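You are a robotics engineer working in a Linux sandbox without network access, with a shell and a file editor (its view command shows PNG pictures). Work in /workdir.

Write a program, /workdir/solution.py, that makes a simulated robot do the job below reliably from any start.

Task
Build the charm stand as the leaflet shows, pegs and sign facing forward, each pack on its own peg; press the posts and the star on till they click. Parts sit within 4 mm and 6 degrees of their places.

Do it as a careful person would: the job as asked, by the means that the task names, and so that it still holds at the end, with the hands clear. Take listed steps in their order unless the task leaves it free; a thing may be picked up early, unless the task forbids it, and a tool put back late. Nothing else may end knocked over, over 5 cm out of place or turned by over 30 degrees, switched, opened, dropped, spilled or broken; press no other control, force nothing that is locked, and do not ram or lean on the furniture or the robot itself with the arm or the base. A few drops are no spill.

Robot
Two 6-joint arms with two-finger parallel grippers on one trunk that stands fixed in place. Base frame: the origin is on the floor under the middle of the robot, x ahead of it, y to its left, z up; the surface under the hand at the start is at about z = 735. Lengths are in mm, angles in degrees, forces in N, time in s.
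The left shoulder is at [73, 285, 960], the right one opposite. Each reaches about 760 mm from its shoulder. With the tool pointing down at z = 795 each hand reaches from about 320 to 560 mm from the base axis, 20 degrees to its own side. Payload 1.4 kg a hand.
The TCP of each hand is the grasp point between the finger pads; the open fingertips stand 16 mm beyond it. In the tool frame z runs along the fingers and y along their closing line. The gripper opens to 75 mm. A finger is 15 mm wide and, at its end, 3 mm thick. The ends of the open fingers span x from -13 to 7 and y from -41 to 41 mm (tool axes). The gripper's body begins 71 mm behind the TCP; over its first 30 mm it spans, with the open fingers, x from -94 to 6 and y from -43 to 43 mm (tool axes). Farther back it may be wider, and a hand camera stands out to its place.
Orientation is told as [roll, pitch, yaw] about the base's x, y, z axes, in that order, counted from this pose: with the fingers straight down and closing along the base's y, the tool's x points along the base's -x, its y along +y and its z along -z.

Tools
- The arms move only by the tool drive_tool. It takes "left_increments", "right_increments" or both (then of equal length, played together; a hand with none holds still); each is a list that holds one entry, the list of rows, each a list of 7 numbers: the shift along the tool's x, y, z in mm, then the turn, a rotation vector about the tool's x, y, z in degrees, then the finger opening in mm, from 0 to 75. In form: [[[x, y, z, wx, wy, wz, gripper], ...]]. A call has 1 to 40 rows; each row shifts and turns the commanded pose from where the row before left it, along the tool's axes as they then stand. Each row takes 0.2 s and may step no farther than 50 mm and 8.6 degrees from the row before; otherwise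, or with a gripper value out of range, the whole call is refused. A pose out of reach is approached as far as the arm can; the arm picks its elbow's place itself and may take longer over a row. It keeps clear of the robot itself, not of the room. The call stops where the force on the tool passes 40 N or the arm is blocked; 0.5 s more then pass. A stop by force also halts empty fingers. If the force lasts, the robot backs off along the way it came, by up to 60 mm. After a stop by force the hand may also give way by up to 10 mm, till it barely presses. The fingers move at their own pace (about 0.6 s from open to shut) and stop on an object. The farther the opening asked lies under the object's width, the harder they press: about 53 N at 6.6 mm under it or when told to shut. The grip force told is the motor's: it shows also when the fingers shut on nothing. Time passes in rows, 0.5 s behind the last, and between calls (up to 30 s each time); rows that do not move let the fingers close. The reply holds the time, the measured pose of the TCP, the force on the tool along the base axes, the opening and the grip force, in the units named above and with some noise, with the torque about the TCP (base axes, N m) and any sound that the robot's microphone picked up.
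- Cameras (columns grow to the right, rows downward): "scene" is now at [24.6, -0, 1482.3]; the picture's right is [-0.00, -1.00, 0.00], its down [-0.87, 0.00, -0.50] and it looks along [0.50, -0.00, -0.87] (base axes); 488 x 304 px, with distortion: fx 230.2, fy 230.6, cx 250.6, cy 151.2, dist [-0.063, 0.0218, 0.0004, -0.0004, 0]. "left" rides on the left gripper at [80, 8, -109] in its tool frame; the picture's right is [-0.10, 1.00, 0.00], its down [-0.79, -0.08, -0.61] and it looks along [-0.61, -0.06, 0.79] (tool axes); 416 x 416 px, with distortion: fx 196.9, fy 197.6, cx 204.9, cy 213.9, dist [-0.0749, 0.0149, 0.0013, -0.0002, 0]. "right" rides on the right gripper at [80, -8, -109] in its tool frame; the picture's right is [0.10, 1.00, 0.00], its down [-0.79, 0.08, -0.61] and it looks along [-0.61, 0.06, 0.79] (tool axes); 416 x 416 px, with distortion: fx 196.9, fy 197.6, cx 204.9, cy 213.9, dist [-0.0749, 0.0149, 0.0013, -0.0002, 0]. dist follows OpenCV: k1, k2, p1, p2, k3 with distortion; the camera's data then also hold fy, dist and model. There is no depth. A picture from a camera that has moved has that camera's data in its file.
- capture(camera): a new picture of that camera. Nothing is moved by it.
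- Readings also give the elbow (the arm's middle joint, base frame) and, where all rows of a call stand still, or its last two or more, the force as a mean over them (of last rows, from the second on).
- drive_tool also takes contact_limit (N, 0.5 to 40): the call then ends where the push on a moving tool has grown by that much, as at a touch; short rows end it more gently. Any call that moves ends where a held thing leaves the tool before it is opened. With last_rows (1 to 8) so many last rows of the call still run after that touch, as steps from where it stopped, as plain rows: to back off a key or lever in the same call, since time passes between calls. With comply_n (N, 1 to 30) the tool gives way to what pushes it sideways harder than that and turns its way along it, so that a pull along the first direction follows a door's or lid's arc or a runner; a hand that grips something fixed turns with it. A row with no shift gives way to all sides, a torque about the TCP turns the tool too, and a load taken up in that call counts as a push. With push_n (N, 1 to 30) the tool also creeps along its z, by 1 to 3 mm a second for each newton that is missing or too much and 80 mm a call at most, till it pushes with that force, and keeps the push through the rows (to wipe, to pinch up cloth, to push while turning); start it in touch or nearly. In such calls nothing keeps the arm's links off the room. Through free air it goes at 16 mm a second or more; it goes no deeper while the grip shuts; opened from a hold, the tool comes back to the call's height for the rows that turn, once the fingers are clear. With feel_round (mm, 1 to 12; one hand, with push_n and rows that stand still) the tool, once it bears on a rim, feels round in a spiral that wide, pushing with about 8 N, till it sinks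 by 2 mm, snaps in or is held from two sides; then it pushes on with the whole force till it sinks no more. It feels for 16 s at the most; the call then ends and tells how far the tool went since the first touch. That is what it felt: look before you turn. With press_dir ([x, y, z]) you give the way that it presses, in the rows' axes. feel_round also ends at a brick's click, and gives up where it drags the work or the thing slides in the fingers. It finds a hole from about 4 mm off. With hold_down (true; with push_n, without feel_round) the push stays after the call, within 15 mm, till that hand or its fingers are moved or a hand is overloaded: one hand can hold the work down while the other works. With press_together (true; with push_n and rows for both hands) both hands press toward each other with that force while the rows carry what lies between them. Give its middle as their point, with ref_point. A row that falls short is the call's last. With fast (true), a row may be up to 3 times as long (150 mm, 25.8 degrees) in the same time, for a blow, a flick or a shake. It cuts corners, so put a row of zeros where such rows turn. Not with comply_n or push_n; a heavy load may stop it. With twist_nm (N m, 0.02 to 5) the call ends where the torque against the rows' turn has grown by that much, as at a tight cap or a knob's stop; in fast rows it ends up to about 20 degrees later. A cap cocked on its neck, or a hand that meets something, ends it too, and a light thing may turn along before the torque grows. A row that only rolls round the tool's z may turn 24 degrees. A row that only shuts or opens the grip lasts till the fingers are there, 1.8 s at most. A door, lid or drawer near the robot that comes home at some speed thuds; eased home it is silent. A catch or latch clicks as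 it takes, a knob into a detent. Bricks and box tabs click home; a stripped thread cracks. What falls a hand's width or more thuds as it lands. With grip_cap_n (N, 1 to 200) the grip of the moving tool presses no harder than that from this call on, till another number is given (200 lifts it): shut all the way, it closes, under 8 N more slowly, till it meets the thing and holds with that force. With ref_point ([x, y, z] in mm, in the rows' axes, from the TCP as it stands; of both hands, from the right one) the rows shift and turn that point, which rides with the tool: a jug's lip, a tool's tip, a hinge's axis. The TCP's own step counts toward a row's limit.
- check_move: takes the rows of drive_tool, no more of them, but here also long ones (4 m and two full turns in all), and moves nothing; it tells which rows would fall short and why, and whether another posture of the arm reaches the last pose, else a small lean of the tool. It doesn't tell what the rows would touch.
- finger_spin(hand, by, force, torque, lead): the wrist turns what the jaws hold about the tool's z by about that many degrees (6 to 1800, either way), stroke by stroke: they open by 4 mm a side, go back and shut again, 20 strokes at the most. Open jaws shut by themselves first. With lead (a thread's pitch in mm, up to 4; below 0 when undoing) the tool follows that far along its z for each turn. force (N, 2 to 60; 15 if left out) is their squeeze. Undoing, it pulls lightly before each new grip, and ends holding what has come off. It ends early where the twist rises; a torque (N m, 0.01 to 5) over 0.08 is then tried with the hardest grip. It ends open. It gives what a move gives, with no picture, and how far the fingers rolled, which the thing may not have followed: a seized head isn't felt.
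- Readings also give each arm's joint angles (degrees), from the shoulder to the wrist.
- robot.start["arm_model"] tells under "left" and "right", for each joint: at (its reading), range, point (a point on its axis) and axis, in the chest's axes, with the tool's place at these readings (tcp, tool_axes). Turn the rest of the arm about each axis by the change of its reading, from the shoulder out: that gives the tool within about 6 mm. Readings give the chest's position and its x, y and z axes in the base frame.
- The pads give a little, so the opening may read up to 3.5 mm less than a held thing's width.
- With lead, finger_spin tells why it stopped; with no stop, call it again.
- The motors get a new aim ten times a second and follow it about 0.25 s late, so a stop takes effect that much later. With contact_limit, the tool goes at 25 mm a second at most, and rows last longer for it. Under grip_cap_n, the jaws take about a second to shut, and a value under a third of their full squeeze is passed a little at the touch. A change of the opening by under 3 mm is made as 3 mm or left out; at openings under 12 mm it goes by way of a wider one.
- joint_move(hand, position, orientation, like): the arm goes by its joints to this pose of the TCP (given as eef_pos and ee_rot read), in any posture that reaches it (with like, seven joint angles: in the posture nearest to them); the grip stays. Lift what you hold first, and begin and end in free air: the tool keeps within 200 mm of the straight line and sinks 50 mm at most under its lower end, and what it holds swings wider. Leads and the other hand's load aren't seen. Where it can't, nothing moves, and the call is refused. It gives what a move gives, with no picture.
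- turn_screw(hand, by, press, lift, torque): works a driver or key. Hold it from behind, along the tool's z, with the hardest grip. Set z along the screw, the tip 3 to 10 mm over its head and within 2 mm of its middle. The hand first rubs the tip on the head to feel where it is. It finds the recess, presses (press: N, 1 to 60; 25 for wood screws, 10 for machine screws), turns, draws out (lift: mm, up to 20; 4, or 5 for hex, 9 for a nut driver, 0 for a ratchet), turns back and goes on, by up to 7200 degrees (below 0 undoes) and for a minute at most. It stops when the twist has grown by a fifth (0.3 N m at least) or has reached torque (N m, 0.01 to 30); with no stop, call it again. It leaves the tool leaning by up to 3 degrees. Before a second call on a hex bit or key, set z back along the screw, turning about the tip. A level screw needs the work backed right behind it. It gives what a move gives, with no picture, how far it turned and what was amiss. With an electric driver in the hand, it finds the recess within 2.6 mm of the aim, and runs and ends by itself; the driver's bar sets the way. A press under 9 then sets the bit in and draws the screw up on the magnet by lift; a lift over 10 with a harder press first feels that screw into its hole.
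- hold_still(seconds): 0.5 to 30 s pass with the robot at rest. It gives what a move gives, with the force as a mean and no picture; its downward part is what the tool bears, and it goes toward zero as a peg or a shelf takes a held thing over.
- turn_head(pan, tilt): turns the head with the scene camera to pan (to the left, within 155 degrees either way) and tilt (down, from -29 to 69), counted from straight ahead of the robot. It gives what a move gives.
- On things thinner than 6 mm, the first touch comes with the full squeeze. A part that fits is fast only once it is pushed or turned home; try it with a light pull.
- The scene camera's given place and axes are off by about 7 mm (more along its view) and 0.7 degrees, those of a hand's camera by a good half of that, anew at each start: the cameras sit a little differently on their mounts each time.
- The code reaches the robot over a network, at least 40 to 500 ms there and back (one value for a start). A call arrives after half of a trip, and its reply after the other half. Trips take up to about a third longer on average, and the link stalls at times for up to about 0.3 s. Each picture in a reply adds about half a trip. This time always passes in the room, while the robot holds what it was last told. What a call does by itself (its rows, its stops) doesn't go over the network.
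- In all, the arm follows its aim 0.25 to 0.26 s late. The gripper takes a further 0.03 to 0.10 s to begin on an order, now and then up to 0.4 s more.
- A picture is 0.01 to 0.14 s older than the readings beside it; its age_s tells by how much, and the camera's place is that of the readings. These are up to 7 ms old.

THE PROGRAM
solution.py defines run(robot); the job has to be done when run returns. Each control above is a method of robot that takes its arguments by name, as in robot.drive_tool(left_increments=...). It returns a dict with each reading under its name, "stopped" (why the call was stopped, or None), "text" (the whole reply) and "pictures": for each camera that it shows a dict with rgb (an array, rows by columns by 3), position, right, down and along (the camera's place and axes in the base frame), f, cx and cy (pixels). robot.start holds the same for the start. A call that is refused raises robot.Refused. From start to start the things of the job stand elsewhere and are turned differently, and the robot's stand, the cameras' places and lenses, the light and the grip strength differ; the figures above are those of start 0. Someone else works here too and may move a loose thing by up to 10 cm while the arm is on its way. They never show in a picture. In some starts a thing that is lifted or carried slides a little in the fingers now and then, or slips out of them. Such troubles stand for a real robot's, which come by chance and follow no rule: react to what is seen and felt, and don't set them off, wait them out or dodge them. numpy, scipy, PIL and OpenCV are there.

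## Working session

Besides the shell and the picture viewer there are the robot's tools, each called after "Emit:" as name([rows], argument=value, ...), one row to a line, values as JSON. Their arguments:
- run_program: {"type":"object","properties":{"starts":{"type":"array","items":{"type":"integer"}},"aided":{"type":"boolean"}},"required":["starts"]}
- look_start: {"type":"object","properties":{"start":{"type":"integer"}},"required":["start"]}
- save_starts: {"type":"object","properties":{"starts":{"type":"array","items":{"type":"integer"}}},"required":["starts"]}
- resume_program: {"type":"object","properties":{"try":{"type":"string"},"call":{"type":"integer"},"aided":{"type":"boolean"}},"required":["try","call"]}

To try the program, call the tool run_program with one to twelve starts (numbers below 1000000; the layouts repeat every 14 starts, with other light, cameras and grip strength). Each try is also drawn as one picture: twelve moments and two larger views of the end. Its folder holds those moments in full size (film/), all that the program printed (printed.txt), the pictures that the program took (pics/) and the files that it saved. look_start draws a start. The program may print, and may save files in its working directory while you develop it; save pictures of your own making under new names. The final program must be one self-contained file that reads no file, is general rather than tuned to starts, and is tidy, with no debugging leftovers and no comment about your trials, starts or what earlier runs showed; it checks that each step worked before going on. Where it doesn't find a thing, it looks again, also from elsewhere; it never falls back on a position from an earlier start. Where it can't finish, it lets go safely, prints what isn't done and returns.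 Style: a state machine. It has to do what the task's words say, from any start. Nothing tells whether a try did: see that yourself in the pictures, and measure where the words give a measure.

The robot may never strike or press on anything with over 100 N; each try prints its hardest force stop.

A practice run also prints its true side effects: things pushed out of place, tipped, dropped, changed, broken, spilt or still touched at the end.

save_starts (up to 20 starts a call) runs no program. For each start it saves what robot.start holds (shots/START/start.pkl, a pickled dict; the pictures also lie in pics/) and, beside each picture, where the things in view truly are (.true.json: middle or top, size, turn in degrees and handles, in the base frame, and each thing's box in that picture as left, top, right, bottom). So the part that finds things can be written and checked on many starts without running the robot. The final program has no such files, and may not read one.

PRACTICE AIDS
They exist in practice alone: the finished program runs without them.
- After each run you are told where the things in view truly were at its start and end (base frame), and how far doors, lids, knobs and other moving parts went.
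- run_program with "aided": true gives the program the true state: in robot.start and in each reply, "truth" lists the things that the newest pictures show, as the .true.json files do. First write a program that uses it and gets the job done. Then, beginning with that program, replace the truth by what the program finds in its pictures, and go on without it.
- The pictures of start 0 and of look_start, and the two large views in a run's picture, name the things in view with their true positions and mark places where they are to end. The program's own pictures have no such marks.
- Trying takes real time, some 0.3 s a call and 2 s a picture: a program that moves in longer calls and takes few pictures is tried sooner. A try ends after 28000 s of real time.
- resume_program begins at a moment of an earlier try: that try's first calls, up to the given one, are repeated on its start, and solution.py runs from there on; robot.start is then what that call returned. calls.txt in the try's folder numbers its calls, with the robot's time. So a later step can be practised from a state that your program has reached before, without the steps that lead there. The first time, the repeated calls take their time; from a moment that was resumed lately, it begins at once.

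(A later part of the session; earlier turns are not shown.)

```bash
cd /workdir && cat src/e_plan.py
```

```text
from d_motion import *  # dev


# ---------------------------------------------------------------- planning

Grip = namedtuple('Grip', 'tool width cost')
# A place where a part is taken or left, the way it comes by, and whether it goes into a close fit there.
Spot = namedtuple('Spot', 'at way obstacles fitted', defaults=[False])
Access = namedtuple('Access', 'hand grip at back opening cost strain')


def grips_round(point, closing, width, best_pitch, cost=0.0, pad=(-3, 0, 5), lowest=None):
    """Grips that close along a line through a point of a part, with the fingers from any side.

    With `lowest`, the fingers come from above and their tips end at that height.
    """
    grips = []
    pitches = np.arange(-180, 180, 7.5) if lowest is None else np.arange(-45, 76, 7.5)
    for y, pitch in itertools.product((closing, -closing), pitches):
        z = turns_about(y, [-pitch])[0] @ (X if y[2] else -Z)
        tool = frame(np.cross(y, z), y, z, point) @ pose(-np.array(pad, float))
        if lowest is not None:
            tool[2, 3] += lowest - place(tool, [(6.5, 0, 16), (-3.8, 0, 16)])[:, 2].min()
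        grips.append(Grip(tool, width, cost + min(abs(pitch - best_pitch), 60) / 30))
    return grips


def nips(middle, half, closing, cost=3.0):
    """Grips with only the fingertips on a box, from any side: for a part that has fallen close to something."""
    grips = grips_round(middle, closing, 2 * np.dot(half, closing), 0, pad=FINGERTIPS)[::2]
    return [Grip(grip.tool @ pose((9 - (half / np.maximum(abs(grip.tool[:3, 2]), 1e-6)).min()) * Z), grip.width, cost)
            for grip in grips]


FINGERTIPS = np.array([1.3, 0, 16])
GRIPS = {
    'post': [grip for closing in (X, Y) for grip in grips_round((0, 0, 42), closing, 22, 25)
             + grips_round((0, 0, 56), closing, 22, 25, 0.5) + grips_round((0, 0, 0), closing, 10, 25, 2, lowest=70)
             + grips_round((0, 0, 54), closing, 22, 25, 1.5, (0, 0, 11))],
    'pack': grips_round((0, 0, 22), Y, 40, 35) + grips_round((0, 0, 32), Y, 40, 35, 0.5)
            + grips_round((-3, 0, 35), Y, 40, 20, 1.2, (0, 0, 11))
            + grips_round((0, 0, 31), X, 18, 20, 1) + grips_round((0, 0, 0), X, 2.6, 20, 2.5, lowest=47)
            + [grip for closing in (X, Y) for grip in nips((0, 0, 21), (9, 20, 21), closing)],
    'rail': [grip for y in (-33, 33) for grip in grips_round((0, y, 0), X, 22, 30, 0, (0, 0, 10), lowest=3)]
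            + grips_round((0, 33, 7), X, 22, 180, 1, (0, 0, 13)) + grips_round((-5, 33, 7), Z, 14, 0, 3, (0, 0, 8))
            + grips_round((-24, 0, PEG_HEIGHT), Y, 4.6, 45, 4, (1.3, 0, 17)),
    'sign': [grip for y, cost in ((0, 0), (-30, 1.5), (30, 1.5)) for grip in grips_round((0, y, 21), X, 20, 30, cost)]
            + [grip for closing in turns_about(Z, np.arange(0, 180, 30)) @ Y
               for grip in grips_round((0, 0, 0), closing, 5.4, 55, 3, (3.5, 0, 12), lowest=SIGN_TOP + 1.7)]
            + [grip for y in (-25, 25) for grip in grips_round((0, y, 18), Z, 36, 0, 1, (0, 0, 11))],
    'star': grips_round((0, 0, 0), X, 8, 30, 0, lowest=15) + grips_round((0, 0, 25), Y, 32.4, 30, 0.5)
            + grips_round((0, 0, 26), Y, 32.4, 30, 1.5, (1, 0, 14)) + grips_round((0, 0, 23), X, 8, 30, 1.5, (0, 0, 10))
            + [grip for closing in (X, Y) for grip in grips_round((0, 0, 7), closing, 20, 30, 2, (1, 0, 13))]
            + [grip for side in (-1, 0, 1) for grip in grips_round(
                (0, 3 * side, 13.4 if side else 19.2), unit(Z + side * Y), 38, 0, 3, (1, 0, 13))[::2]],
}
GRIPS = {kind: [grip for grip in grips if gap(gripper_body('left', grip.width + 8), grip.tool, BODIES[kind], np.eye(4), 2) > 1]
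         for kind, grips in GRIPS.items()}
BULGES = np.array([(90, 0, -118), (40, 0, -120), (-44, 0, -166), (-44, 0, -225),
                   *itertools.product((6, -44, -94), (-44, 44), [-80])])  # of the hand, in the tool's frame
SYMMETRIES = {'post': (0, 90, 180, 270), 'pack': (0, 180), 'star': (0, 180)}
MOVE_COST = 2.5
PARKED = {hand: pose((230, 480 * side, 970)) @ FINGERS_DOWN for hand, side in SIDES.items()}
LIFT = 30 * Z
OVER_ALL = POST_TOP + 12  # what travels this high passes over any loose part, seen or not


def alike(part, at):
    """The poses that look the same as this one. A pack or star keeps its front as long as that is known."""
    angles = SYMMETRIES.get(part.kind, [0]) if part.kind == 'post' or part.fallen else [0]
    return [at @ pose(turn=angle * Z) for angle in angles]


class Planner:
    """Finds grips, places to set a part down, and ways for the arms that touch nothing."""

    def __init__(self, belief):
        self.belief = belief
        self.failures = []

    def obstacles(self, *without):
        return [(part.body, self.belief.where(part)) for part in self.belief.known()
                if part not in without] + [(PLATFORM, np.eye(4))]

    def arm_obstacles(self, hand):
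        belief = self.belief
        return [(gripper_body(hand, belief.opening[hand]), belief.where(hand)), (belief.links(hand, 45).done(), np.eye(4))]

    def room(self, hand, tools):
        return joint_room(self.belief.joints_for(hand, tools, rough=True))

    def clearance(self, hand, tools, opening, obstacles, enough=15.0):
        """The least gap that the gripper and the forearm leave to the obstacles."""
        gripper = gripper_body(hand, opening)
        bones = self.belief.bones(hand, self.belief.joints_for(hand, tools, rough=True)).swapaxes(0, 1)
        forearm = np.r_[np.linspace(bones[2], bones[3], 6), bones[4:]].reshape(-1, 3)
        least = enough
        for body, at in obstacles:
            least = min(gap(gripper, tools, body, at, least), body.distance(place(inv(at), forearm)).min() - 50)
            if least < 0:
                break
        return least

    @staticmethod
    def headroom(hand, tools):
        """The fingertips' height over the table, or that of the housing and the camera less a margin."""
        corners = gripper_body(hand, 30).corners
        fingers, rest = ((tools[..., 2, :3] @ np.vstack(some).T).min(-1) for some in (corners[:6], corners[6:]))
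        return np.minimum(fingers, rest - 5) + tools[..., 2, 3] - TABLE

    def strain(self, hand, tools, fitted=False):
        """A cost for tool poses near the arm's limits or like one that failed; infinite for those out of reach."""
        tools = np.reshape(tools, (-1, 4, 4))
        costs, clear = np.full(len(tools), np.inf), self.headroom(hand, tools) > 2
        if not clear.any():
            return costs
        tools = tools[clear]
        joints = self.belief.joints_for(hand, tools, rough=True)
        room = joint_room(joints)
        cost = np.maximum(12 - room, 0) / 5
        for failed in (tool for name, tool in self.failures if name == hand):
            cost += 1.5 * ((np.linalg.norm(tools[:, :3, 3] - failed[:3, 3], axis=1) < 25)
                           & ((tools[:, :3, :3] * failed[:3, :3]).sum((1, 2)) > 1 + 2 * np.cos(12 * DEG)))
        if fitted:
            # The soft wrist pushes along the line from itself to the fingers, and a straight elbow steps coarsely.
            push = unit(tools[:, :3, 3] - self.belief.posture(hand, joints).points[:, 3])
            cost += 12 * (1 + push[:, 2]) + np.maximum(1 / np.sin(np.clip(joints[:, 2] - 14, 5, 90) * DEG) - 1.4, 0)
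        costs[clear] = np.where(room > 2, cost, np.inf)
        return costs

    def access(self, hand, part, grip, spot):
        """How a grip on a part can be taken or given up at a spot; None if it can't."""
        tool = spot.at @ grip.tool
        carried = line(tool, pose(spot.way) @ tool, 15)
        strain = self.strain(hand, tool, spot.fitted)[0]
        if np.isinf(strain) or self.room(hand, carried).min() < 1:
            return None
        loaded = self.clearance(hand, carried, grip.width, spot.obstacles)
        if loaded < 3:
            return None
        best = None
        for spare, (along, up) in itertools.product((20, 12, 8), ((40, 15), (0, 45), (45, 0))):
            back, opening = up * Z - along * tool[:3, 2], min(grip.width + spare, 75)
            empty = line(tool, pose(back) @ tool, 12)
            if self.room(hand, empty).min() < 1 or gap(gripper_body(hand, opening), empty, part.body, spot.at, 2) < 1:
                continue
            free = min(loaded, self.clearance(hand, empty, opening, spot.obstacles, loaded))
            cost = grip.cost + strain + max(10 - free, 0) / 3 + (20 - spare) ** 2 / 100
            if free >= 2.5 and (best is None or cost < best.cost):
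                best = Access(hand, grip, spot.at, back, opening, cost, strain)
                if free >= min(loaded, 10):
                    break
        return best

    def candidates(self, grips, spot):
        """The cost of each of a part's grips for each hand, judged by reach alone."""
        tools, costs = spot.at @ np.array([grip.tool for grip in grips]), np.array([grip.cost for grip in grips])
        return np.array([costs + self.strain(hand, tools, spot.fitted) for hand in SIDES])

    def accesses(self, part, spots, most):
        """The best few ways to hold a part at any of these spots."""
        found = []
        for spot, hand, grip in cheapest(np.array([self.candidates(GRIPS[part.kind], spot) for spot in spots]), 300):
            access = self.access(list(SIDES)[hand], part, GRIPS[part.kind][grip], spots[spot])
            if access and len(found := found + [access]) == most:
                break
        return sorted(found, key=lambda access: access.cost)

    def direct(self, part, start, goal):
        """The best pair of accesses that takes a part from one spot to another in one grip."""
        goals = [goal._replace(at=at) for at in alike(part, goal.at)]
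        costs = self.candidates(GRIPS[part.kind], start) + np.array([self.candidates(GRIPS[part.kind], spot) for spot in goals])
        best, least = None, np.inf
        for spot, hand, grip in cheapest(costs, 150):
            if costs[spot, hand, grip] >= least - 0.3:
                break
            hand, grip = list(SIDES)[hand], GRIPS[part.kind][grip]
            take = self.access(hand, part, grip, start)
            leave = take and self.access(hand, part, grip, goals[spot])
            if leave and take.cost + leave.cost < least:
                best, least = (take, leave), take.cost + leave.cost
        return best

    def poke(self, point):
        """The hand, and its turn, that can best press down on a point with its shut fingers."""
        turns = np.array([pose(turn=yaw * Z) @ pose(turn=-pitch * Y) @ FINGERS_DOWN
                          for yaw in range(-90, 91, 15) for pitch in range(5, 51, 5)])
        tools = pose(point + 10 * Z) @ turns @ pose(-FINGERTIPS)
        for hand, index in cheapest(np.array([self.strain(hand, tools, True) for hand in SIDES]), 60):
            hand, way = list(SIDES)[hand], line(tools[index], pose(LIFT) @ tools[index])
            if self.room(hand, way).min() > 1 and self.clearance(hand, way, 0, self.obstacles()) > 4:
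                return hand, turns[index]
        return None

    def tug(self, part, toward):
        """Two accesses for drawing a part toward a point in a grip that may sit askew on it; None if there are none."""
        body, at, obstacles = part.body, self.belief.where(part), self.obstacles(part)
        shifts = [shift for length in (80, 40) for shift in turns_about(Z, range(0, 360, 20)) @ X * length + 3 * Z
                  if min(gap(body, line(at, pose(shift) @ at, 5)[1:], *obstacle, 0) for obstacle in obstacles) > -2]
        shifts = sorted(shifts, key=lambda shift: np.linalg.norm(place(at, body.centre) + shift - toward))[:6]
        skews = [(pose(10 * Z, (a, 0, b)) @ pose(-10 * Z), np.hypot(a, b)) for a, b in itertools.product(range(-24, 25, 12), repeat=2)]
        grips = [Grip(grip.tool @ skew, grip.width + angle / 5, grip.cost / 2 + angle / 10)
                 for grip in GRIPS[part.kind] for skew, angle in skews if angle < 30]
        for hand, index in cheapest(self.candidates(grips, Spot(at, LIFT, obstacles)), 2500):
            hand, grip = list(SIDES)[hand], grips[index]
            if self.clearance(hand, (at @ grip.tool)[None], grip.width + 8, obstacles, 3) < 3:
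                continue
            for shift in shifts:
                take = self.access(hand, part, grip, Spot(at, shift, obstacles))
                leave = take and self.access(hand, part, grip, Spot(pose(shift) @ at, Z, obstacles))
                if leave:
                    return take, leave
        return None

    def free_places(self, part, obstacles):
        """Poses on the bare table, with a cost for being crowded or far off. Only a fallen part may lie on its side."""
        body, near = part.body, self.belief.where(part)[:3, 3]
        rests = [pose(turn=yaw * Z) for yaw in (range(0, 360, 20) if part.fallen or part.kind == 'post' else range(-60, 61, 20))]
        if part.fallen:
            rests += [pose(turn=yaw * Z) @ body.resting(turn) for turn in TOPPLES[part.kind][:2] for yaw in range(0, 360, 30)]
        step = 30 if body.radius > 100 else 45
        places = np.array([pose((x, y, TABLE)) @ rest for x in range(240, 620, step) for y in range(-495, 496, step)
                           for rest in rests])
        points = place(places, body.rims[::len(body.rims) // 50])
        room = np.full(len(places), 60.0)
        for other, at in obstacles:
            close = other.distance(place(inv(at) @ places, body.centre)) < body.radius + 60
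            if close.any():
                room[close] = np.minimum(room[close], other.distance(place(inv(at), points[close])).min(1))
        cost = (60 - room) / 25 + np.linalg.norm(places[:, :3, 3] - near, axis=1) / 200
        return places[room > 18], cost[room > 18]

    def over_table(self, hand, grip, places, skylines):
        """For each skyline, the cost of a grip at each place; infinite where the hand's bulges would meet it."""
        tools = places @ grip.tool
        costs = np.tile(np.float32(grip.cost + self.strain(hand, tools)), (len(skylines), 1))
        reached = np.isfinite(costs[0])
        bulges = place(tools[reached], BULGES)
        columns, rows = np.moveaxis(cells(bulges), -1, 0)
        costs[:, reached] += np.where((skylines[:, rows, columns] > bulges[..., 2] - 15).any(-1), np.inf, 0)
        return costs

    def relay(self, part, start, goal, later, held=None):
        """The first move on the cheapest way to a goal that sets the part down on the table in between.

        Returns its two accesses and the whole way's cost. `later` is what will stand about when the part
        is taken again, and `held` the access by which it is in the hand already. Every hold is first judged
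        by reach alone; those on the cheapest way are then checked in full, till that way stands.
        """
        places, crowding = self.free_places(part, [*start.obstacles, *later])
        if not len(places):
            return None
        holds = [(hand, grip) for hand in SIDES for grip in GRIPS[part.kind]] + ([held[:2]] if held else [])
        ends = [start] + [goal._replace(at=at) for at in alike(part, goal.at)] if goal else [start]
        spots = ends + [Spot(at, LIFT, among) for among in (start.obstacles, later) for at in places]
        skylines = np.array([skyline(among) for among in (start.obstacles, later)])
        puts, takes = np.stack([self.over_table(hand, grip, places, skylines) for hand, grip in holds], -1)
        costs = np.vstack([np.resize(self.candidates(GRIPS[part.kind], spot), len(holds)) for spot in ends]
                          + [puts + crowding[:, None], takes], dtype=np.float32)
        checked = {}
        if held:
            costs[:len(ends), -1] = costs[-len(places):, -1] = costs[0] = np.inf
            costs[0, -1], checked[0, len(holds) - 1] = 0, held
        best, least = None, np.inf
        for attempt in range(250):
            way = cheapest_way(costs, len(ends))
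            if way is None or least < sum(costs[link] for link in way) + MOVE_COST * (len(way) // 2) + attempt / 25:
                break
            for spot, hold in sorted(way):
                if (spot, hold) not in checked:
                    access = checked[spot, hold] = self.access(holds[hold][0], part, holds[hold][1], spots[spot])
                    if not access:
                        costs[:, hold] += 0.2
                        costs[spot] += 0.2 * (spot >= len(ends))
                    costs[spot, hold] += access.cost - holds[hold][1].cost - access.strain if access else np.inf
                if not checked[spot, hold]:
                    break
            total = sum(costs[link] for link in way) + MOVE_COST * (len(way) // 2)
            if total < least:
                best, least = (checked[way[0]], checked[way[1]], total - MOVE_COST), total
        return best

    def route(self, hand, goal, opening):
        """Joint waypoints to a tool pose, lifted and drawn in as far as it takes to pass clear."""
        belief = self.belief
        held = [part for part in belief.known() if part.carrier == hand]
        obstacles = self.obstacles(*held) + self.arm_obstacles(other_hand(hand))

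        def height(tools):
            return min([self.headroom(hand, tools).min()]
                       + [place(tools @ part.local, part.body.rims[::7])[..., 2].min() - TABLE for part in held])

        def free(tools):
            return min(self.clearance(hand, tools, opening, obstacles, 25), height(tools) + 8,
                       *(gap(part.body, tools @ part.local, body, at, 25) for part in held for body, at in obstacles))

        def detours(tool):
            """Joint paths out from a pose that are no tighter than the pose itself, with their lengths."""
            inward = unit(((60, 300 * SIDES[hand], 0) - tool[:3, 3]) * (1, 1, 0))
            ways = [(0, belief.joints_for(hand, tool))]
            for up, back in itertools.product((0, 30, 60, 100, 150, 220), (0, 50, 110)):
                tools = line(tool, pose(up * Z + back * inward) @ tool, 12)
                if up + back and self.room(hand, tools[1:]).min() > 1 and free(tools[1:]) > tightest:
                    ways.append((np.hypot(up, 1.5 * back), belief.joints_for(hand, tools)))
            return ways

        def swept(first, last):
            return belief.posture(hand, refined(np.array([first, last]))).tool

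        start = belief.where(hand)
        tightest = min(free(start[None]), free(goal[None]), 15) - 1.5
        outs, backs = detours(start), detours(goal)
        best, widest = None, 0
        for (_, out), (_, back) in sorted(itertools.product(outs, backs), key=lambda pair: pair[0][0] + pair[1][0]):
            tools = swept(out[-1], back[-1])
            away = np.minimum(*(np.linalg.norm((tools[:, :3, 3] - end[:3, 3])[:, :2], axis=1) for end in (start, goal))) > 35
            width = max(height(tools[away]) - OVER_ALL + 20, 8) if away.any() else 25
            if width > widest and away.any():
                width = min(width, free(tools[away]))
            if width > widest and (away.all() or free(tools[~away]) > tightest):
                best, widest = np.r_[out[1:], back[::-1]], width
                if width >= 20:
                    break
        for margin in (16, 8):
            if widest < margin - 3:
                found = self.ramble(*([path for _, path in ways] for ways in (outs, backs)),
                                    lambda first, last: free(swept(first, last)) > margin)
                best, widest = (best, widest) if found is None else (found, margin)
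        if widest < 4:
            raise Setback(f'no clear way for the {hand} arm')
        return best

    def ramble(self, outs, backs, clear):
        """Joins two sets of joint paths by growing them toward random postures; None if they don't meet."""
        ends = np.array([path[-1] for path in outs + backs])
        low, high = np.maximum(ends.min(0) - 15, JOINT_LOW + 4), np.minimum(ends.max(0) + 15, JOINT_HIGH - 4)
        for via in self.belief.random.uniform(low, high, (120, 6)):
            nearest = [min(paths, key=lambda path: np.linalg.norm(path[-1] - via)) for paths in (outs, backs)]
            reached = [clear(via, via) and clear(path[-1], via) for path in nearest]
            if all(reached):
                return np.r_[nearest[0][1:], [via], nearest[1][::-1]]
            for paths, path, grown in zip((outs, backs), nearest, reached):
                paths += [np.r_[path, [via]]] * bool(grown)
        return None


def cells(points):
    return np.clip(np.int32(points[..., :2] / 10 + (0, 75)), 0, 149)


def skyline(obstacles):
    """The obstacles' heights, in cells of a centimetre."""
    heights = np.zeros((150, 150), np.float32)
    for points in sorted((place(at, corners) for body, at in obstacles for corners in body.corners), key=lambda p: p[:, 2].max()):
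        cv2.fillConvexPoly(heights, cv2.convexHull(cells(points)), points[:, 2].max())
    return cv2.dilate(heights, np.ones((3, 3)))


def cheapest(costs, most):
    """Indices of the lowest finite costs, in order."""
    order = np.argsort(costs, axis=None)[:most]
    return zip(*np.unravel_index(order[np.isfinite(costs.ravel()[order])], costs.shape))


def cheapest_way(costs, ends):
    """The cheapest chain of (spot, hold) from the start over places on the table to a goal, or None.

    The rows of `costs` are the start and the goals (`ends` in all), the places to put down at, and the same to take from.
    """
    puts, takes = np.split(costs[ends:], 2)
    onward = costs[1:ends].min(0) if ends > 1 else np.zeros(costs.shape[1], costs.dtype)
    stages, best, least = [], None, np.inf
    while len(stages) < 4 and least > (len(stages) + 1) * (MOVE_COST + 2):
        again = takes + onward
        down = puts + again.min(1, keepdims=True) + MOVE_COST
        stages.insert(0, (down, again))
        onward = down.min(0)
        if (costs[0] + onward).min() < least:
            best, least = ((costs[0] + onward).argmin(), list(stages)), (costs[0] + onward).min()
    if best is None:
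        return None
    way = [(0, best[0])]
    for down, again in best[1]:
        stop = down[:, way[-1][1]].argmin()
        way += [(ends + stop, way[-1][1]), (ends + len(puts) + stop, again[stop].argmin())]
    return way + [(1 + costs[1:ends, way[-1][1]].argmin(), way[-1][1])] if ends > 1 else way
```

```bash
cd /workdir && cat dev/edit.py dev/show.sh; diff tmp/src_022/d_motion.py src/d_motion.py; for s in 28 29 32 35 39 41; do echo "== $s"; grep -E "closed|SETBACK" runs/025_start$s/out.txt | cut -c1-110 | head -40 | awk '{printf "%s | ", $0} END {print ""}'; done
```

```text
def sub(f,a,b,n=1):
    f='/workdir/src/'+f+'.py' if '/' not in f else f
    s=open(f).read(); assert s.count(a)>=1,(f,a[:60]); assert n!=1 or s.count(a)==1,(f,a[:60],s.count(a)); open(f,'w').write(s.replace(a,b))
def between(f,a,b,new):
    f='/workdir/src/'+f+'.py' if '/' not in f else f
    s=open(f).read(); assert s.count(a)==1,(a,s.count(a)); i=s.index(a); j=s.index(b,i+1); open(f,'w').write(s[:i]+new+s[j:])
#!/bin/bash
# dev/show.sh RUN START from to [pattern]
awk -v a=${3:-0} -v b=${4:-99999} '$1>=a && $1<=b' runs/$(printf %03d $1)_start$2/out.txt | grep -E "${5:-move|SETBACK|LOST|rethink|reply|REFUSED|FORCED|seek|peck|real|Error}" | grep -v -E "'snap'}|reply ..stops so|STATE rethink" | sed -E 's/ open[0-9]* back\[[^]]*\]//g; s/\[ +/[/g; s/  +/ /g; s/\. / /g; s/\.\]/]/g; s/^([0-9]+) [0-9]+ /\1 /; s/the commanded pose is now the measured one//; s/pitch/p/g; s/yaw/y/g; s/right/R/g; s/left/L/g' | cut -c1-${W:-150}
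74c74
<     def drive(self, commands, still, **options):
---
>     def drive(self, commands, still):
84c84
<             reply = self.robot.drive_tool(**{f'{self.hand}_increments': [list(some)]}, **options)
---
>             reply = self.robot.drive_tool(**{f'{self.hand}_increments': [list(some)]})
175c175
<     def set_fingers(self, opening, squeeze=200):
---
>     def set_fingers(self, opening):
177c177
<         self.drive([], 2, grip_cap_n=squeeze)
---
>         self.drive([], 2)
== 28
31 82 closed 21.20 | 68 133 closed 21.00 | 112 192 closed 21.00 | 172 267 closed 37.50 | 198 312 closed 36.80 | 218 342 closed 36.00 | 218 342 SETBACK the fingers missed the yellow pack | 241 410 closed 36.00 | 241 410 SETBACK the fingers missed the yellow pack | 297 657 SETBACK the right hand meets something | 314 736 SETBACK the left arm was stopped: stopped in row 20 (left hand): the arm was blocked (arm near the oth | 319 744 SETBACK no clear way for the right arm | 320 744 SETBACK no clear way for the right arm | 321 744 SETBACK no clear way for the right arm | 322 744 SETBACK no clear way for the right arm | 323 744 SETBACK no clear way for the right arm | 324 744 SETBACK no clear way for the right arm | 325 744 SETBACK no clear way for the right arm | 326 744 SETBACK no clear way for the right arm | 327 744 SETBACK no clear way for the right arm | 328 744 SETBACK no clear way for the right arm | 329 744 SETBACK no clear way for the right arm | 330 744 SETBACK no clear way for the right arm | 331 744 SETBACK no clear way for the right arm | 332 744 SETBACK no clear way for the right arm | 333 744 SETBACK no clear way for the right arm | 334 744 SETBACK no clear way for the right arm | 335 744 SETBACK no clear way for the right arm | 336 744 SETBACK no clear way for the right arm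 | 337 744 SETBACK no clear way for the right arm | 338 744 SETBACK no clear way for the right arm | 339 744 SETBACK no clear way for the right arm | 340 744 SETBACK no clear way for the right arm | 341 744 SETBACK no clear way for the right arm | 342 744 SETBACK no clear way for the right arm | 343 744 SETBACK no clear way for the right arm | 344 744 SETBACK no clear way for the right arm | 344 744 SETBACK no clear way for the right arm | 344 744 SETBACK no clear way for the right arm | 344 744 SETBACK no clear way for the right arm | 
== 29
33 81 closed 21.00 | 65 127 closed 21.30 | 110 178 closed 21.00 | 145 222 closed 37.50 | 182 286 closed 36.10 | 228 377 closed 35.80 | 228 377 SETBACK the fingers missed the red pack | 250 460 closed 37.00 | 285 520 closed 35.80 | 285 520 SETBACK the fingers missed the red pack | 306 593 closed 36.10 | 338 644 closed 36.10 | 384 733 closed 35.80 | 384 733 SETBACK the fingers missed the red pack | 409 840 closed 36.10 | 455 916 closed 35.80 | 455 916 SETBACK the fingers missed the red pack | 481 1036 closed 35.60 | 481 1036 SETBACK the fingers missed the red pack | 502 1147 closed 35.80 | 502 1147 SETBACK the fingers missed the red pack | 524 1253 closed 36.40 | 553 1312 SETBACK the red pack does not lie as it seemed | 573 1418 closed 35.80 | 573 1418 SETBACK the fingers missed the red pack | 591 1499 closed 35.80 | 591 1499 SETBACK the fingers missed the red pack | 618 1584 closed 36.10 | 653 1636 closed 36.10 | 673 1672 closed 35.00 | 673 1672 SETBACK the fingers missed the yellow pack | 806 2083 closed 34.70 | 806 2083 SETBACK the fingers missed the yellow pack | 828 2154 closed 34.70 | 828 2154 SETBACK the fingers missed the yellow pack | 
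== 32
31 92 closed 21.10 | 74 164 closed 21.10 | 119 243 closed 21.00 | 157 310 closed 37.70 | 159 318 SETBACK the right arm was stopped: stopped in row 19 (right hand): the held thing left the tool; the c | 179 388 closed 37.40 | 200 434 closed 37.90 | 231 497 closed 34.80 | 231 497 SETBACK the fingers missed the red pack | 248 578 closed 34.30 | 248 578 SETBACK the fingers missed the red pack | 264 658 closed 34.00 | 264 658 SETBACK the fingers missed the red pack | 287 767 closed 15.80 | 307 812 closed 36.80 | 338 894 closed 36.20 | 374 1000 closed 36.60 | 402 1073 SETBACK the yellow pack does not lie as it seemed | 418 1183 closed 36.10 | 432 1209 SETBACK the yellow pack is not on its peg | 495 1342 closed 35.80 | 495 1342 SETBACK the fingers missed the yellow pack | 518 1474 closed 36.20 | 551 1554 closed 35.90 | 551 1554 SETBACK the fingers missed the yellow pack | 574 1650 closed 36.00 | 574 1650 SETBACK the fingers missed the yellow pack | 592 1747 closed 36.20 | 639 1868 SETBACK the red pack does not lie as it seemed | 661 1960 closed 21.10 | 685 2008 closed 34.30 | 685 2008 SETBACK the fingers missed the red pack | 704 2081 closed 34.20 | 704 2081 SETBACK the fingers missed the red pack | 728 2175 closed 34.10 | 728 2175 SETBACK the fingers missed the red pack | 744 2252 closed 34.20 | 744 2252 SETBACK the fingers missed the red pack | 764 2342 closed 34.20 | 764 2342 SETBACK the fingers missed the red pack | 
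== 35
33 97 closed 7.40 | 59 144 closed 21.20 | 98 211 closed 21.20 | 145 291 closed 21.00 | 202 380 closed 36.60 | 238 458 closed 36.20 | 272 531 closed 36.40 | 318 620 closed 36.40 | 354 695 closed 36.40 | 378 740 closed 37.20 | 408 815 closed 37.60 | 431 869 closed 37.40 | 463 954 closed 21.20 | 485 1004 closed 21.20 | 548 1108 closed 21.20 | 604 1200 closed 21.20 | 653 1285 closed 36.00 | 653 1285 SETBACK the fingers missed the pink pack | 673 1376 closed 36.00 | 673 1376 SETBACK the fingers missed the purple pack | 694 1471 closed 35.60 | 694 1471 SETBACK the fingers missed the pink pack | 711 1563 closed 36.00 | 711 1563 SETBACK the fingers missed the purple pack | 733 1665 closed 36.00 | 733 1665 SETBACK the fingers missed the purple pack | 754 1737 closed 36.00 | 754 1737 SETBACK the fingers missed the pink pack | 770 1797 closed 35.80 | 770 1797 SETBACK the fingers missed the purple pack | 790 1866 closed 34.60 | 790 1866 SETBACK the fingers missed the pink pack | 812 1939 closed 37.00 | 845 2018 SETBACK the pink pack does not lie as it seemed | 868 2102 closed 34.80 | 868 2102 SETBACK the fingers missed the pink pack | 888 2262 closed 34.80 | 888 2262 SETBACK the fingers missed the pink pack | 921 2408 closed 34.60 | 921 2408 SETBACK the fingers missed the pink pack | 
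== 39
33 84 closed 21.10 | 67 134 closed 21.10 | 105 183 closed 21.10 | 138 227 closed 35.60 | 138 227 SETBACK the fingers missed the blue pack | 155 275 closed 35.60 | 155 275 SETBACK the fingers missed the blue pack | 173 332 closed 34.60 | 173 332 SETBACK the fingers missed the yellow pack | 194 394 closed 34.30 | 194 394 SETBACK the fingers missed the blue pack | 207 437 SETBACK the yellow pack does not lie as it seemed | 224 498 closed 34.00 | 224 498 SETBACK the fingers missed the yellow pack | 240 553 closed 38.00 | 277 647 closed 34.00 | 277 647 SETBACK the fingers missed the blue pack | 298 713 closed 34.30 | 298 713 SETBACK the fingers missed the blue pack | 313 770 closed 34.60 | 313 770 SETBACK the fingers missed the blue pack | 335 841 closed 34.00 | 335 841 SETBACK the fingers missed the blue pack | 353 907 closed 34.30 | 353 907 SETBACK the fingers missed the yellow pack | 366 972 SETBACK the blue pack does not lie as it seemed | 384 1042 closed 34.60 | 384 1042 SETBACK the fingers missed the yellow pack | 413 1136 closed 33.70 | 413 1136 SETBACK the fingers missed the blue pack | 428 1201 closed 34.30 | 428 1201 SETBACK the fingers missed the blue pack | 455 1303 closed 34.60 | 455 1303 SETBACK the fingers missed the blue pack | 525 1516 closed 35.00 | 525 1516 SETBACK the fingers missed the blue pack | 558 1595 closed 34.30 | 558 1595 SETBACK the fingers missed the blue pack | 582 1659 closed 33.30 | 582 1659 SETBACK the fingers missed the blue pack | 
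== 41
32 93 closed 21.30 | 88 209 closed 18.70 | 88 209 SETBACK the fingers missed the star | 119 296 SETBACK the right arm does not get to its place | 134 322 closed 37.20 | 158 370 closed 21.10 | 200 446 closed 21.10 | 242 517 closed 36.90 | 289 610 closed 36.70 | 334 682 closed 37.70 | 366 752 closed 37.40 | 393 810 closed 36.70 | 442 922 closed 36.10 | 488 1027 SETBACK the red pack does not lie as it seemed | 512 1148 closed 36.40 | 567 1275 closed 34.80 | 567 1275 SETBACK the fingers missed the red pack | 588 1387 closed 35.60 | 588 1387 SETBACK the fingers missed the red pack | 615 1512 closed 35.10 | 615 1512 SETBACK the fingers missed the red pack | 639 1613 closed 36.70 | 672 1688 SETBACK the red pack does not lie as it seemed | 692 1778 closed 35.10 | 692 1778 SETBACK the fingers missed the red pack | 710 1860 closed 35.60 | 710 1860 SETBACK the fingers missed the red pack | 727 1934 closed 35.60 | 727 1934 SETBACK the fingers missed the red pack | 752 2031 closed 35.60 | 752 2031 SETBACK the fingers missed the red pack | 784 2152 closed 35.90 | 784 2152 SETBACK the fingers missed the red pack | 808 2260 closed 35.60 | 808 2260 SETBACK the fingers missed the red pack | 825 2356 closed 35.40 | 825 2356 SETBACK the fingers missed the red pack | 844 2460 closed 35.40 | 844 2460 SETBACK the fingers missed the red pack | 867 2572 closed 34.80 | 
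```

```bash
cd /workdir && cat src/c_belief.py
```

```text
from b_vision import *  # dev


# ---------------------------------------------------------------- belief

DEBUG = False  # dev
# Standard deviations of what makes an arm's true pose differ from its readings.
ARM_DOUBTS = {'offset': [0.5, 0.7, 1.3, 3.5, 1.5, 2.5],             # joint zeros
              'wander': [0.05, 0.05, 0.07, 0.15, 0.15, 0.15],       # what changes from posture to posture
              'flex': [0.01, 0.06, 0.08, 0.3, 1.0, 0.01],           # degrees per N m
              'slack': [0.25],                                      # roll, by the side that the weight pulls to
              'base': [14, 4, 4, 0.4 * DEG, 0.8 * DEG, 0.01 * DEG],
              'mount': [2.2, 2.2, 5, 0.25 * DEG, 0.25 * DEG, 0.25 * DEG]}
USUAL_FLEX = np.array([0, 0.08, 0.05, 0.45, 0, 0])
SCENE_DOUBTS = [5, 5, 9, 0.5 * DEG, 0.5 * DEG, 0.5 * DEG]


class Part:
    """A part and what it rides on: None for the table, a hand's name, or the foot."""

    def __init__(self, kind, colour):
        self.kind, self.colour, self.body = kind, colour, BODIES[kind]
        self.woody = colour in ('wood', 'gold')  # then its colour doesn't tell it from the foot
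        self.carrier, self.local = None, None
        self.fit = None
        self.misses = self.doubts = 0
        self.seat = None
        self.fallen = False
        self.last = None  # its pose when it was lost

    def __str__(self):
        return f'{self.colour} pack' if self.kind == 'pack' else self.kind

    def plain(self, fit):
        """Whether a fit leaves no doubt. The gold star shows poorly against wood."""
        least = 0.75 if not convincing(fit) else 0.45 if self.kind == 'star' else 0.58
        return fit is not None and fit.edges > least

    @property
    def loose(self):
        return self.seat is None and self.carrier not in SIDES and self.kind not in ('foot', 'leaflet')


class Belief:
    """Kalman filter over the arms' errors, the cameras' mounts and the parts' poses."""

    def __init__(self, parts):
        self.parts, self.foot = parts, parts[0]
        doubts = {(hand, name): values for hand in SIDES for name, values in ARM_DOUBTS.items()}
        doubts['scene'] = SCENE_DOUBTS
        doubts.update({part: [1.0] * 6 for part in parts})
        ends = np.cumsum([len(values) for values in doubts.values()])
        self.slot = {key: slice(end - len(values), end) for (key, values), end in zip(doubts.items(), ends)}
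        self.state = np.zeros(ends[-1])
        self.covariance = np.diag(np.concatenate(list(doubts.values())) ** 2)
        self.joints, self.opening, self.mats = {}, {}, {}
        self.random = np.random.default_rng(0)

    def __getitem__(self, key):
        return self.state[self.slot[key]]

    def known(self):
        return [part for part in self.parts if part.local is not None]

    def forget(self, part):
        part.last = self.where(part)
        part.carrier = part.local = part.seat = None

    def whole(self, part):
        """A part with all that is built on it: their list, and the body of the rigid ones among them."""
        riders = [rider for rider in self.known() if rider.carrier is part]
        rigid = [rider for rider in riders if rider.seat and rider.kind != 'pack']
        return [part] + rigid, joined([(part.body, np.eye(4))] + [(r.body, r.local) for r in rigid]) if rigid else part.body

    # -- arms

    def bend(self, hand, joints):
        """True joint angles less their readings, with the weight's torques."""
        weight = forward(hand, joints).weight
        bend = self[hand, 'offset'] + self[hand, 'wander'] + weight * (USUAL_FLEX + self[hand, 'flex'])
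        bend[:, 5] += self[hand, 'slack'] * np.tanh(weight[:, 5] / 0.05)
        return bend, weight

    def base(self, hand):
        shoulder = pose((60, 300 * SIDES[hand], 960))
        return twisted(shoulder, self[hand, 'base']) @ inv(shoulder)

    def posture(self, hand, joints):
        """Where the arm truly is at these readings."""
        true, base = forward(hand, joints + self.bend(hand, joints)[0]), self.base(hand)
        return Posture(base @ true.tool, place(base, true.points), true.axes @ base[:3, :3].T, true.weight)

    def bones(self, hand, joints):
        """The arm's bends from the shoulder to the wrist, and the motor that stands out from the wrist."""
        _, points, axes, _ = self.posture(hand, joints)
        points[:, 5] = points[:, 4] + 62 * SIDES[hand] * axes[:, 4]
        return points

    def joints_for(self, hand, tools, rough=False):
        """The readings at which the tool truly has these poses."""
        true = inverse(hand, inv(self.base(hand)) @ tools)
        joints = true - self.bend(hand, self.joints[hand] if rough else true)[0]
        return joints if rough else true - self.bend(hand, joints)[0]

    def read(self, hand, joints, opening):
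        moved = np.linalg.norm(joints - self.joints.get(hand, joints))
        self.joints[hand], self.opening[hand] = joints, opening
        if moved > 0.3:
            self.let_wander(hand, np.exp(-moved / 20))

    def let_wander(self, hand, kept):
        slot = self.slot[hand, 'wander']
        self.state[slot] *= kept
        self.covariance[slot] *= kept
        self.covariance[:, slot] *= kept
        self.covariance[slot, slot] += np.diag(np.square(ARM_DOUBTS['wander'])) * (1 - kept ** 2)

    # -- poses, each with its twist in the world per unit of the state

    def tool_slope(self, hand):
        joints = self.joints[hand]
        tool, points, axes, weight = (value[0] for value in self.posture(hand, joints))
        screws = np.c_[np.cross(points, axes), axes].T * DEG
        slope = np.zeros((6, len(self.state)))
        slope[:, self.slot[hand, 'offset']] = slope[:, self.slot[hand, 'wander']] = screws
        slope[:, self.slot[hand, 'flex']] = screws * weight
        slope[:, self.slot[hand, 'slack']] = screws[:, 5:] * np.tanh(weight[5] / 0.05)
        slope[:, self.slot[hand, 'base']] = adjoint(pose((60, 300 * SIDES[hand], 960)))
        return tool, slope

    def slope(self, thing):
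        if thing is None:
            return np.eye(4), np.zeros((6, len(self.state)))
        if thing in SIDES:
            return self.tool_slope(thing)
        carrier, slope = self.slope(thing.carrier)
        slope[:, self.slot[thing]] = adjoint(carrier @ thing.local)
        return carrier @ thing.local, slope

    def camera_slope(self, picture):
        hand = picture.camera
        carrier, slope = self.slope(hand if hand in SIDES else None)
        key, mount = ((hand, 'mount'), CAMERA_MOUNTS[hand]) if hand in SIDES else ('scene', picture.given)
        camera = twisted(carrier @ mount, self[key])
        slope[:, self.slot[key]] = adjoint(camera)
        return camera, slope

    def where(self, thing):
        if thing is None:
            return np.eye(4)
        if thing in SIDES:
            return self.posture(thing, self.joints[thing]).tool[0]
        return self.where(thing.carrier) @ thing.local

    def middle(self, part):
        return place(self.where(part), part.body.centre)

    def relation(self, reference, thing):
        """One frame seen from another, its slope (a twist in its own axes) and its covariance."""
        slope = adjoint(inv(thing[0])) @ (thing[1] - reference[1])
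        return inv(reference[0]) @ thing[0], slope, slope @ self.covariance @ slope.T + spread(0.02, 0.005)

    # -- updates

    def shift(self, change):
        self.state += change
        for part in self.known():
            part.local = twisted(part.local, self[part])
            self[part][:] = 0

    def observe(self, slope, misfit, deviations):
        cross = self.covariance @ slope.T
        gain = cross @ np.linalg.inv(slope @ cross + np.diag(np.square(deviations)))
        self.covariance -= gain @ cross.T
        self.covariance = (self.covariance + self.covariance.T) / 2
        self.shift(gain @ misfit)

    def put(self, part, carrier, local, covariance):
        """Starts a part's pose afresh."""
        slot = self.slot[part]
        part.carrier, part.local, part.misses = carrier, local, 0
        self.covariance[slot] = self.covariance[:, slot] = 0
        self.covariance[slot, slot] = covariance

    def turn_round(self, part):
        """Takes the back of a part for its front."""
        half, slot = pose(turn=180 * Z), self.slot[part]
        part.local = part.local @ half
        self.covariance[slot] = adjoint(half) @ self.covariance[slot]
        self.covariance[:, slot] = self.covariance[:, slot] @ adjoint(half).T

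    def loosen(self, part, covariance):
        self.covariance[self.slot[part], self.slot[part]] += covariance

    def hand_over(self, part, carrier):
        """Lets a part ride on something else from where it is."""
        part.local, slope, _ = self.relation(self.slope(carrier), self.slope(part))
        part.carrier = carrier
        slot = self.slot[part]
        self.covariance[slot] = slope @ self.covariance
        self.covariance[:, slot] = self.covariance @ slope.T

    def tie(self, part, reference, local, shift, turn, axes=np.eye(4)):
        """Tells the filter that a part lies at `local` on `reference`, with these deviations along `axes`."""
        now, slope, _ = self.relation(self.slope(reference), self.slope(part))
        rows = adjoint(inv(axes))
        self.observe(rows @ slope, rows @ twist_between(now, local), np.diag(spread(shift, turn)) ** 0.5)

    # -- pictures

    def links(self, hand, radius):
        """An arm's links from the shoulder to the wrist, as a body in the world."""
        links, points = Body(), self.bones(hand, self.joints[hand])[0]
            z = unit(b - a)
            x = unit(np.cross(z, (0.1, 1, 0.1)))
            links.block(circle(radius, 8), -45, np.linalg.norm(b - a) + 45, frame(x, np.cross(z, x), z, a))
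        return links

    def arm_screens(self, hand, picture):
        """What an arm hides from a camera."""
        camera, gripper = picture.pose, gripper_body(hand, self.opening[hand])
        seen = inv(camera) @ self.where(hand)
        if picture.camera == hand:
            return screens(gripper, seen, 1.2)[:8]
        fingers = screens(gripper, seen, 12 if picture.camera == 'scene' else 2.5)[:6]
        return np.r_[fingers, screens(gripper, seen, 12)[6:], np.array(self.links(hand, 60).pieces) @ camera]

    def prepare(self, data, camera_name):
        picture = Picture(data)
        picture.camera = camera_name
        camera = picture.pose = self.camera_slope(picture)[0]
        picture.arms = {hand: self.arm_screens(hand, picture) for hand in SIDES}
        if camera_name not in self.mats:
            grid = np.array(list(itertools.product(range(240, 620, 12), range(-480, 400, 12), [TABLE])))
            points = place(inv(camera), grid)
            points = points[picture.shows(points)]
            pixels = picture.project(points[~hidden(points, self.others(picture, []))]).astype(int)
            self.mats[camera_name] = np.median(picture.chroma[pixels[:, 1], pixels[:, 0]], 0)
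        picture.mat = self.mats[camera_name]
        return picture

    def others(self, picture, without, body=None, near=None):
        """All that may hide a body that is seen at `near`: the arms and the other parts."""
        camera = inv(picture.pose)
        planes = list(picture.arms.values())
        for other in self.known():
            seen = camera @ self.where(other)
            if other not in without and (body is None or self.in_line(seen, other.body, near, body)):
                planes.append(screens(other.body, seen, -0.15))
        return np.concatenate(planes)

    @staticmethod
    def in_line(seen, body, other_seen, other_body):
        a, b = place(seen, body.centre), place(other_seen, other_body.centre)
        width = sum(np.arcsin(min((r + 15) / np.linalg.norm(c), 1)) for r, c in ((body.radius, a), (other_body.radius, b)))
        return np.arccos(np.clip(unit(a) @ unit(b), -1, 1)) < width

    def absorb(self, picture, relate, fit):
        """Takes in a fit that was made with the prior that `relate` gives."""
        _, slope, prior = relate()
        gain = self.covariance @ slope.T @ np.linalg.inv(prior)
        self.covariance -= gain @ (prior - fit.covariance) @ gain.T
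        self.covariance = (self.covariance + self.covariance.T) / 2
        for _ in range(2):
            self.shift(gain @ twist_between(relate()[0], fit.pose))
        picture.pose = self.camera_slope(picture)[0]

    def absorb_found(self, picture, part, fit):
        """Binds a part that `find` has found to the camera that saw it."""
        seen, slope, _ = self.relation(self.camera_slope(picture), self.slope(part))
        flat = adjoint(inv(pose(self.middle(part))) @ self.where(part))[:2]
        self.observe(flat @ slope, flat @ twist_between(seen, fit.pose), [1.5, 1.5])

    def fit_fingers(self, picture):
        """Finds how the camera sits on its hand, from the outline of the empty fingers."""
        hand = picture.camera

        def relate():
            return self.relation(self.camera_slope(picture), self.slope(hand))

        seen, _, prior = relate()
        fit = fit_body(picture, gripper_body(hand, self.opening[hand]), None, seen, prior, [], self.random)
        if fit is not None and fit.edges > 0.5:
            self.absorb(picture, relate, fit)
            picture.arms[hand] = self.arm_screens(hand, picture)
        return fit

    def track(self, picture, part, jump=None):
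        """Follows a part in a picture. With `jump`, it may have moved by that much since it was last seen."""
        def relate():
            return self.relation(self.camera_slope(picture), self.slope(part))

        seen, _, prior = relate()
        members, body = self.whole(part) if jump is not None else ([part], part.body)
        if not picture.shows(place(seen, body.rims[::5])).any():
            return None
        others = self.others(picture, members, body, seen)
        fit = fit_body(picture, body, part.colour, seen, prior, others, self.random)
        if part.loose and part.carrier is None and fit is not None and fit.share > 0.5 and fit.edges < 0.72:
            jump = level_doubt(part, self.where(part), 5, 18)
        if jump is not None:
            wide = fit_body(picture, body, part.colour, seen, prior + jump, others, self.random)
            if part.plain(wide):
                moved = twist_between(seen, wide.pose)
                odd = moved @ np.linalg.solve(prior + wide.covariance, moved) > 22
                if not (convincing(fit) or part.plain(fit)) or (odd and wide.edges > fit.edges + 0.02):
                    note('   jump', part, moved[:3], moved[3:] / DEG, fit and fit.edges, wide.edges)  # dev
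                    self.loosen(part, jump)
                    fit = wide
        if (convincing(fit) or part.plain(fit)) and fit.share > 0.12:
            self.absorb(picture, relate, fit)
            if len(members) > 1:
                self.loosen(part, level_doubt(part, self.where(part), 0.5, 0.2))
                self.track(picture, part)
        return fit

    def track_all(self, picture, jumps):
        """Follows every part in view: the stand first, then the large and near ones."""
        def prominence(part):
            size = part.body.radius / np.linalg.norm(self.middle(part) - picture.pose[:3, 3])
            return part.kind == 'foot', part not in jumps, size

        for part in sorted(self.known(), key=prominence, reverse=True):
            part.fit = None if part.kind == 'leaflet' else self.track(picture, part, jumps.get(part))

    def besides(self, part):
        return [other for other in self.known() if part not in (other, other.carrier)]

    def guesses(self, picture, part, rests, inside, most, taken):
        """Rough poses of a part wherever `inside` allows."""
        def open_to_view(points):
            keep = inside(points)
            keep[keep] = ~hidden(place(inv(picture.pose), points[keep]), np.concatenate(list(picture.arms.values())))
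            return keep

        return rough_places(picture, self.whole(part)[1], part.colour, rests, taken, open_to_view, most)

    def taken(self, picture, part, with_foot):
        return picture.covered((other.body, self.where(other)) for other in self.besides(part) if with_foot or other is not self.foot)

    def fit_at(self, picture, part, at, covariance):
        """Fits a part, with all that is built on it, near a pose in the world."""
        body, seen = self.whole(part)[1], inv(picture.pose) @ at
        others = self.others(picture, set(self.parts) - set(self.besides(part)), body, seen)
        return fit_body(picture, body, part.colour, seen, covariance, others, self.random)

    def clashes(self, part, at):
        return any(overlap(part.body, at, other.body, self.where(other)) > 6 for other in self.besides(part))

    def find(self, picture, part, yaws, inside):
        """Looks for a part that stands on the table; returns the best fit and its pose in the world."""
        def worth(fit):
            return merit(fit) - (0.25 * (1 - fit.share) if fit else 0)

        best = None, None
        for rough in self.guesses(picture, part, [(np.eye(4), yaws)], inside, 10, self.taken(picture, part, True)):
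            if part.kind == 'leaflet' or not self.clashes(part, rough):
                fit = self.fit_at(picture, part, rough, level_doubt(part, rough, 3, 6, 1.5))
                if fit is not None and fit.share > 0.35 and worth(fit) > worth(best[0]):
                    best = fit, level(part.body, picture.pose @ fit.pose, rough)
        return best

    def leads(self, picture, part, inside, leaning):
        """Poses, with their covariances, in which one picture may show a part: flat on the table or the foot, or leaning."""
        def over_foot(points):
            return inside(points) & (self.foot.body.distance(place(inv(self.where(self.foot)), points) * (1, 1, 0)) < 20)

        flats, leans = ways_to_lie(part.kind)
        searches = [(leans, FOOT_TOP, inside)] if leaning else [(flats, 0, inside), (flats, FOOT_TOP, over_foot)]
        leads = []
        for rests, height, region in searches[:1 if self.foot.local is None else 2]:
            raised = [(pose(height * Z) @ rest, yaws) for rest, yaws in rests]
            taken = self.taken(picture, part, part.woody and region is inside)
            for at in self.guesses(picture, part, raised, region, 14 if leaning else 11, taken):
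                covariance = level_doubt(part, at, 3, 6, 1.5) + spread(0.1, 1.5)
                if leaning:
                    centre = place(at, part.body.centre)
                    sight = unit(centre - picture.pose[:3, 3])
                    aside = unit(np.cross(sight, Z))
                    covariance = doubt_along(inv(at) @ frame(aside, np.cross(sight, aside), sight, centre), (3, 3, 16), 9)
                for _ in range(1 + leaning):
                    fit = self.fit_at(picture, part, at, covariance)
                    at = picture.pose @ fit.pose if fit else at
                if fit and fit.edges > 0.45:
                    leads.append((at, 4 * fit.covariance + spread(0.7, 1)))
        return leads

    def locate(self, part, pictures, leads):
        """The pose from among the leads that all pictures agree on best, with its fits."""
        found = []
        for at, covariance in leads:
            fits = {}
            for picture in pictures * 2:
                fit = fits[picture] = self.fit_at(picture, part, at, covariance)
                if fit and fit.edges > 0.45:
                    at, covariance = picture.pose @ fit.pose, fit.covariance + spread(0.4, 0.4)
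            if place(at, part.body.rims)[:, 2].min() > TABLE - 8 and not self.clashes(part, at):
                found.append((at, [fit for fit in fits.values() if fit]))
        if not found:
            return None, []
        worth = np.array([sum(fit.share ** 0.5 * (fit.edges - 0.45) for fit in fits) for _, fits in found], float)
        worth += [0.3 * lies_flat(part, at) for at, _ in found]
        for picture in pictures:
            taken = self.taken(picture, part, part.woody)
            shown = picture.patches(part.colour, taken)
            masks = [picture.covered([(part.body, at)]) for at, _ in found]
            gains = [(shown & mask).sum() - (~shown & ~taken & mask).sum() / 2 for mask in masks]
            worth += np.array(gains) / (np.mean([mask.sum() for mask in masks]) + 50)
        for i in np.argsort(-worth)[:6 * DEBUG]: note('   lead', place(found[i][0], part.body.centre), found[i][0][2, :3], worth[i], *[(fit.edges, fit.colour, fit.share) for fit in found[i][1]])  # dev
        return found[worth.argmax()]


def ways_to_lie(kind):
    """Poses in which a part may lie flat, and others in which it may lean, each with the yaws to try."""
    body, leans = BODIES[kind], []
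    for index in range(64 if kind in TOPPLES else 0):
        height = 1 - (index + 0.5) / 32
        up = turns_about(Z, [137.5 * index])[0] @ (np.sqrt(1 - height ** 2), 0, height)
        repeated = up[0] < 0 and kind != 'rail' or up[1] < 0 and kind == 'post'
        if not repeated and abs(up[1]) * body.radius < 45:
            leans.append(unit(np.cross(up, Z)) * np.arccos(height) / DEG)
    yaws = range(0, 360, 8 if body.radius > 100 else 12)
    return [[(body.resting(turn), yaws) for turn in turns] for turns in ([0 * Z, *TOPPLES.get(kind, [])], leans)]


def lies_flat(part, at):
    """Whether a part at this pose rests on one of its faces, on the table or as high as the foot."""
    lowest = place(at, part.body.rims)[:, 2].min() - TABLE
    return abs(at[2, :3]).max() > np.cos(15 * DEG) and min(abs(lowest), abs(lowest - FOOT_TOP)) < 5


def doubt_along(axes, shift, turn):
    """Covariance of a twist from its deviations along and about other axes."""
    return adjoint(axes) @ spread(shift, turn) @ adjoint(axes).T


def level_doubt(part, at, shift, turn, height=0.1):
    """Covariance of a twist of a part that slides and turns on the table."""
    return doubt_along(inv(at) @ pose(place(at, part.body.centre)), (shift, shift, height), (0.05, 0.05, turn))


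def level(body, at, rest):
    """The pose `rest`, slid and turned on the table to agree with `at`."""
    centre, wanted = place(rest, body.centre), place(at, body.centre)
    return pose((*wanted[:2], centre[2]), yaw_of(at @ inv(rest)) * Z) @ pose(-centre) @ rest


def gap(body, poses, other, other_pose, beyond=40.0):
    """The least distance between a body, at any of its poses, and another body; `beyond` at the most."""
    relative = inv(other_pose) @ np.reshape(poses, (-1, 4, 4))
    relative = relative[other.distance(place(relative, body.centre)) < body.radius + beyond]
    least = beyond
    for a, b, poses in ((body, other, relative), (other, body, inv(relative))):
        points = place(poses, a.rims).reshape(-1, 3)
        points = points[((points > b.rims.min(0) - least) & (points < b.rims.max(0) + least)).all(1)]
        if len(points):
            least = min(least, b.distance(points).min())
    return least


def overlap(body, at, other, other_pose):
    """How deep two bodies would stand in each other."""
    inner = other.distance(place(inv(other_pose) @ at, body.spots)).min()
    return -min(gap(body, at, other, other_pose, 0), inner)
```

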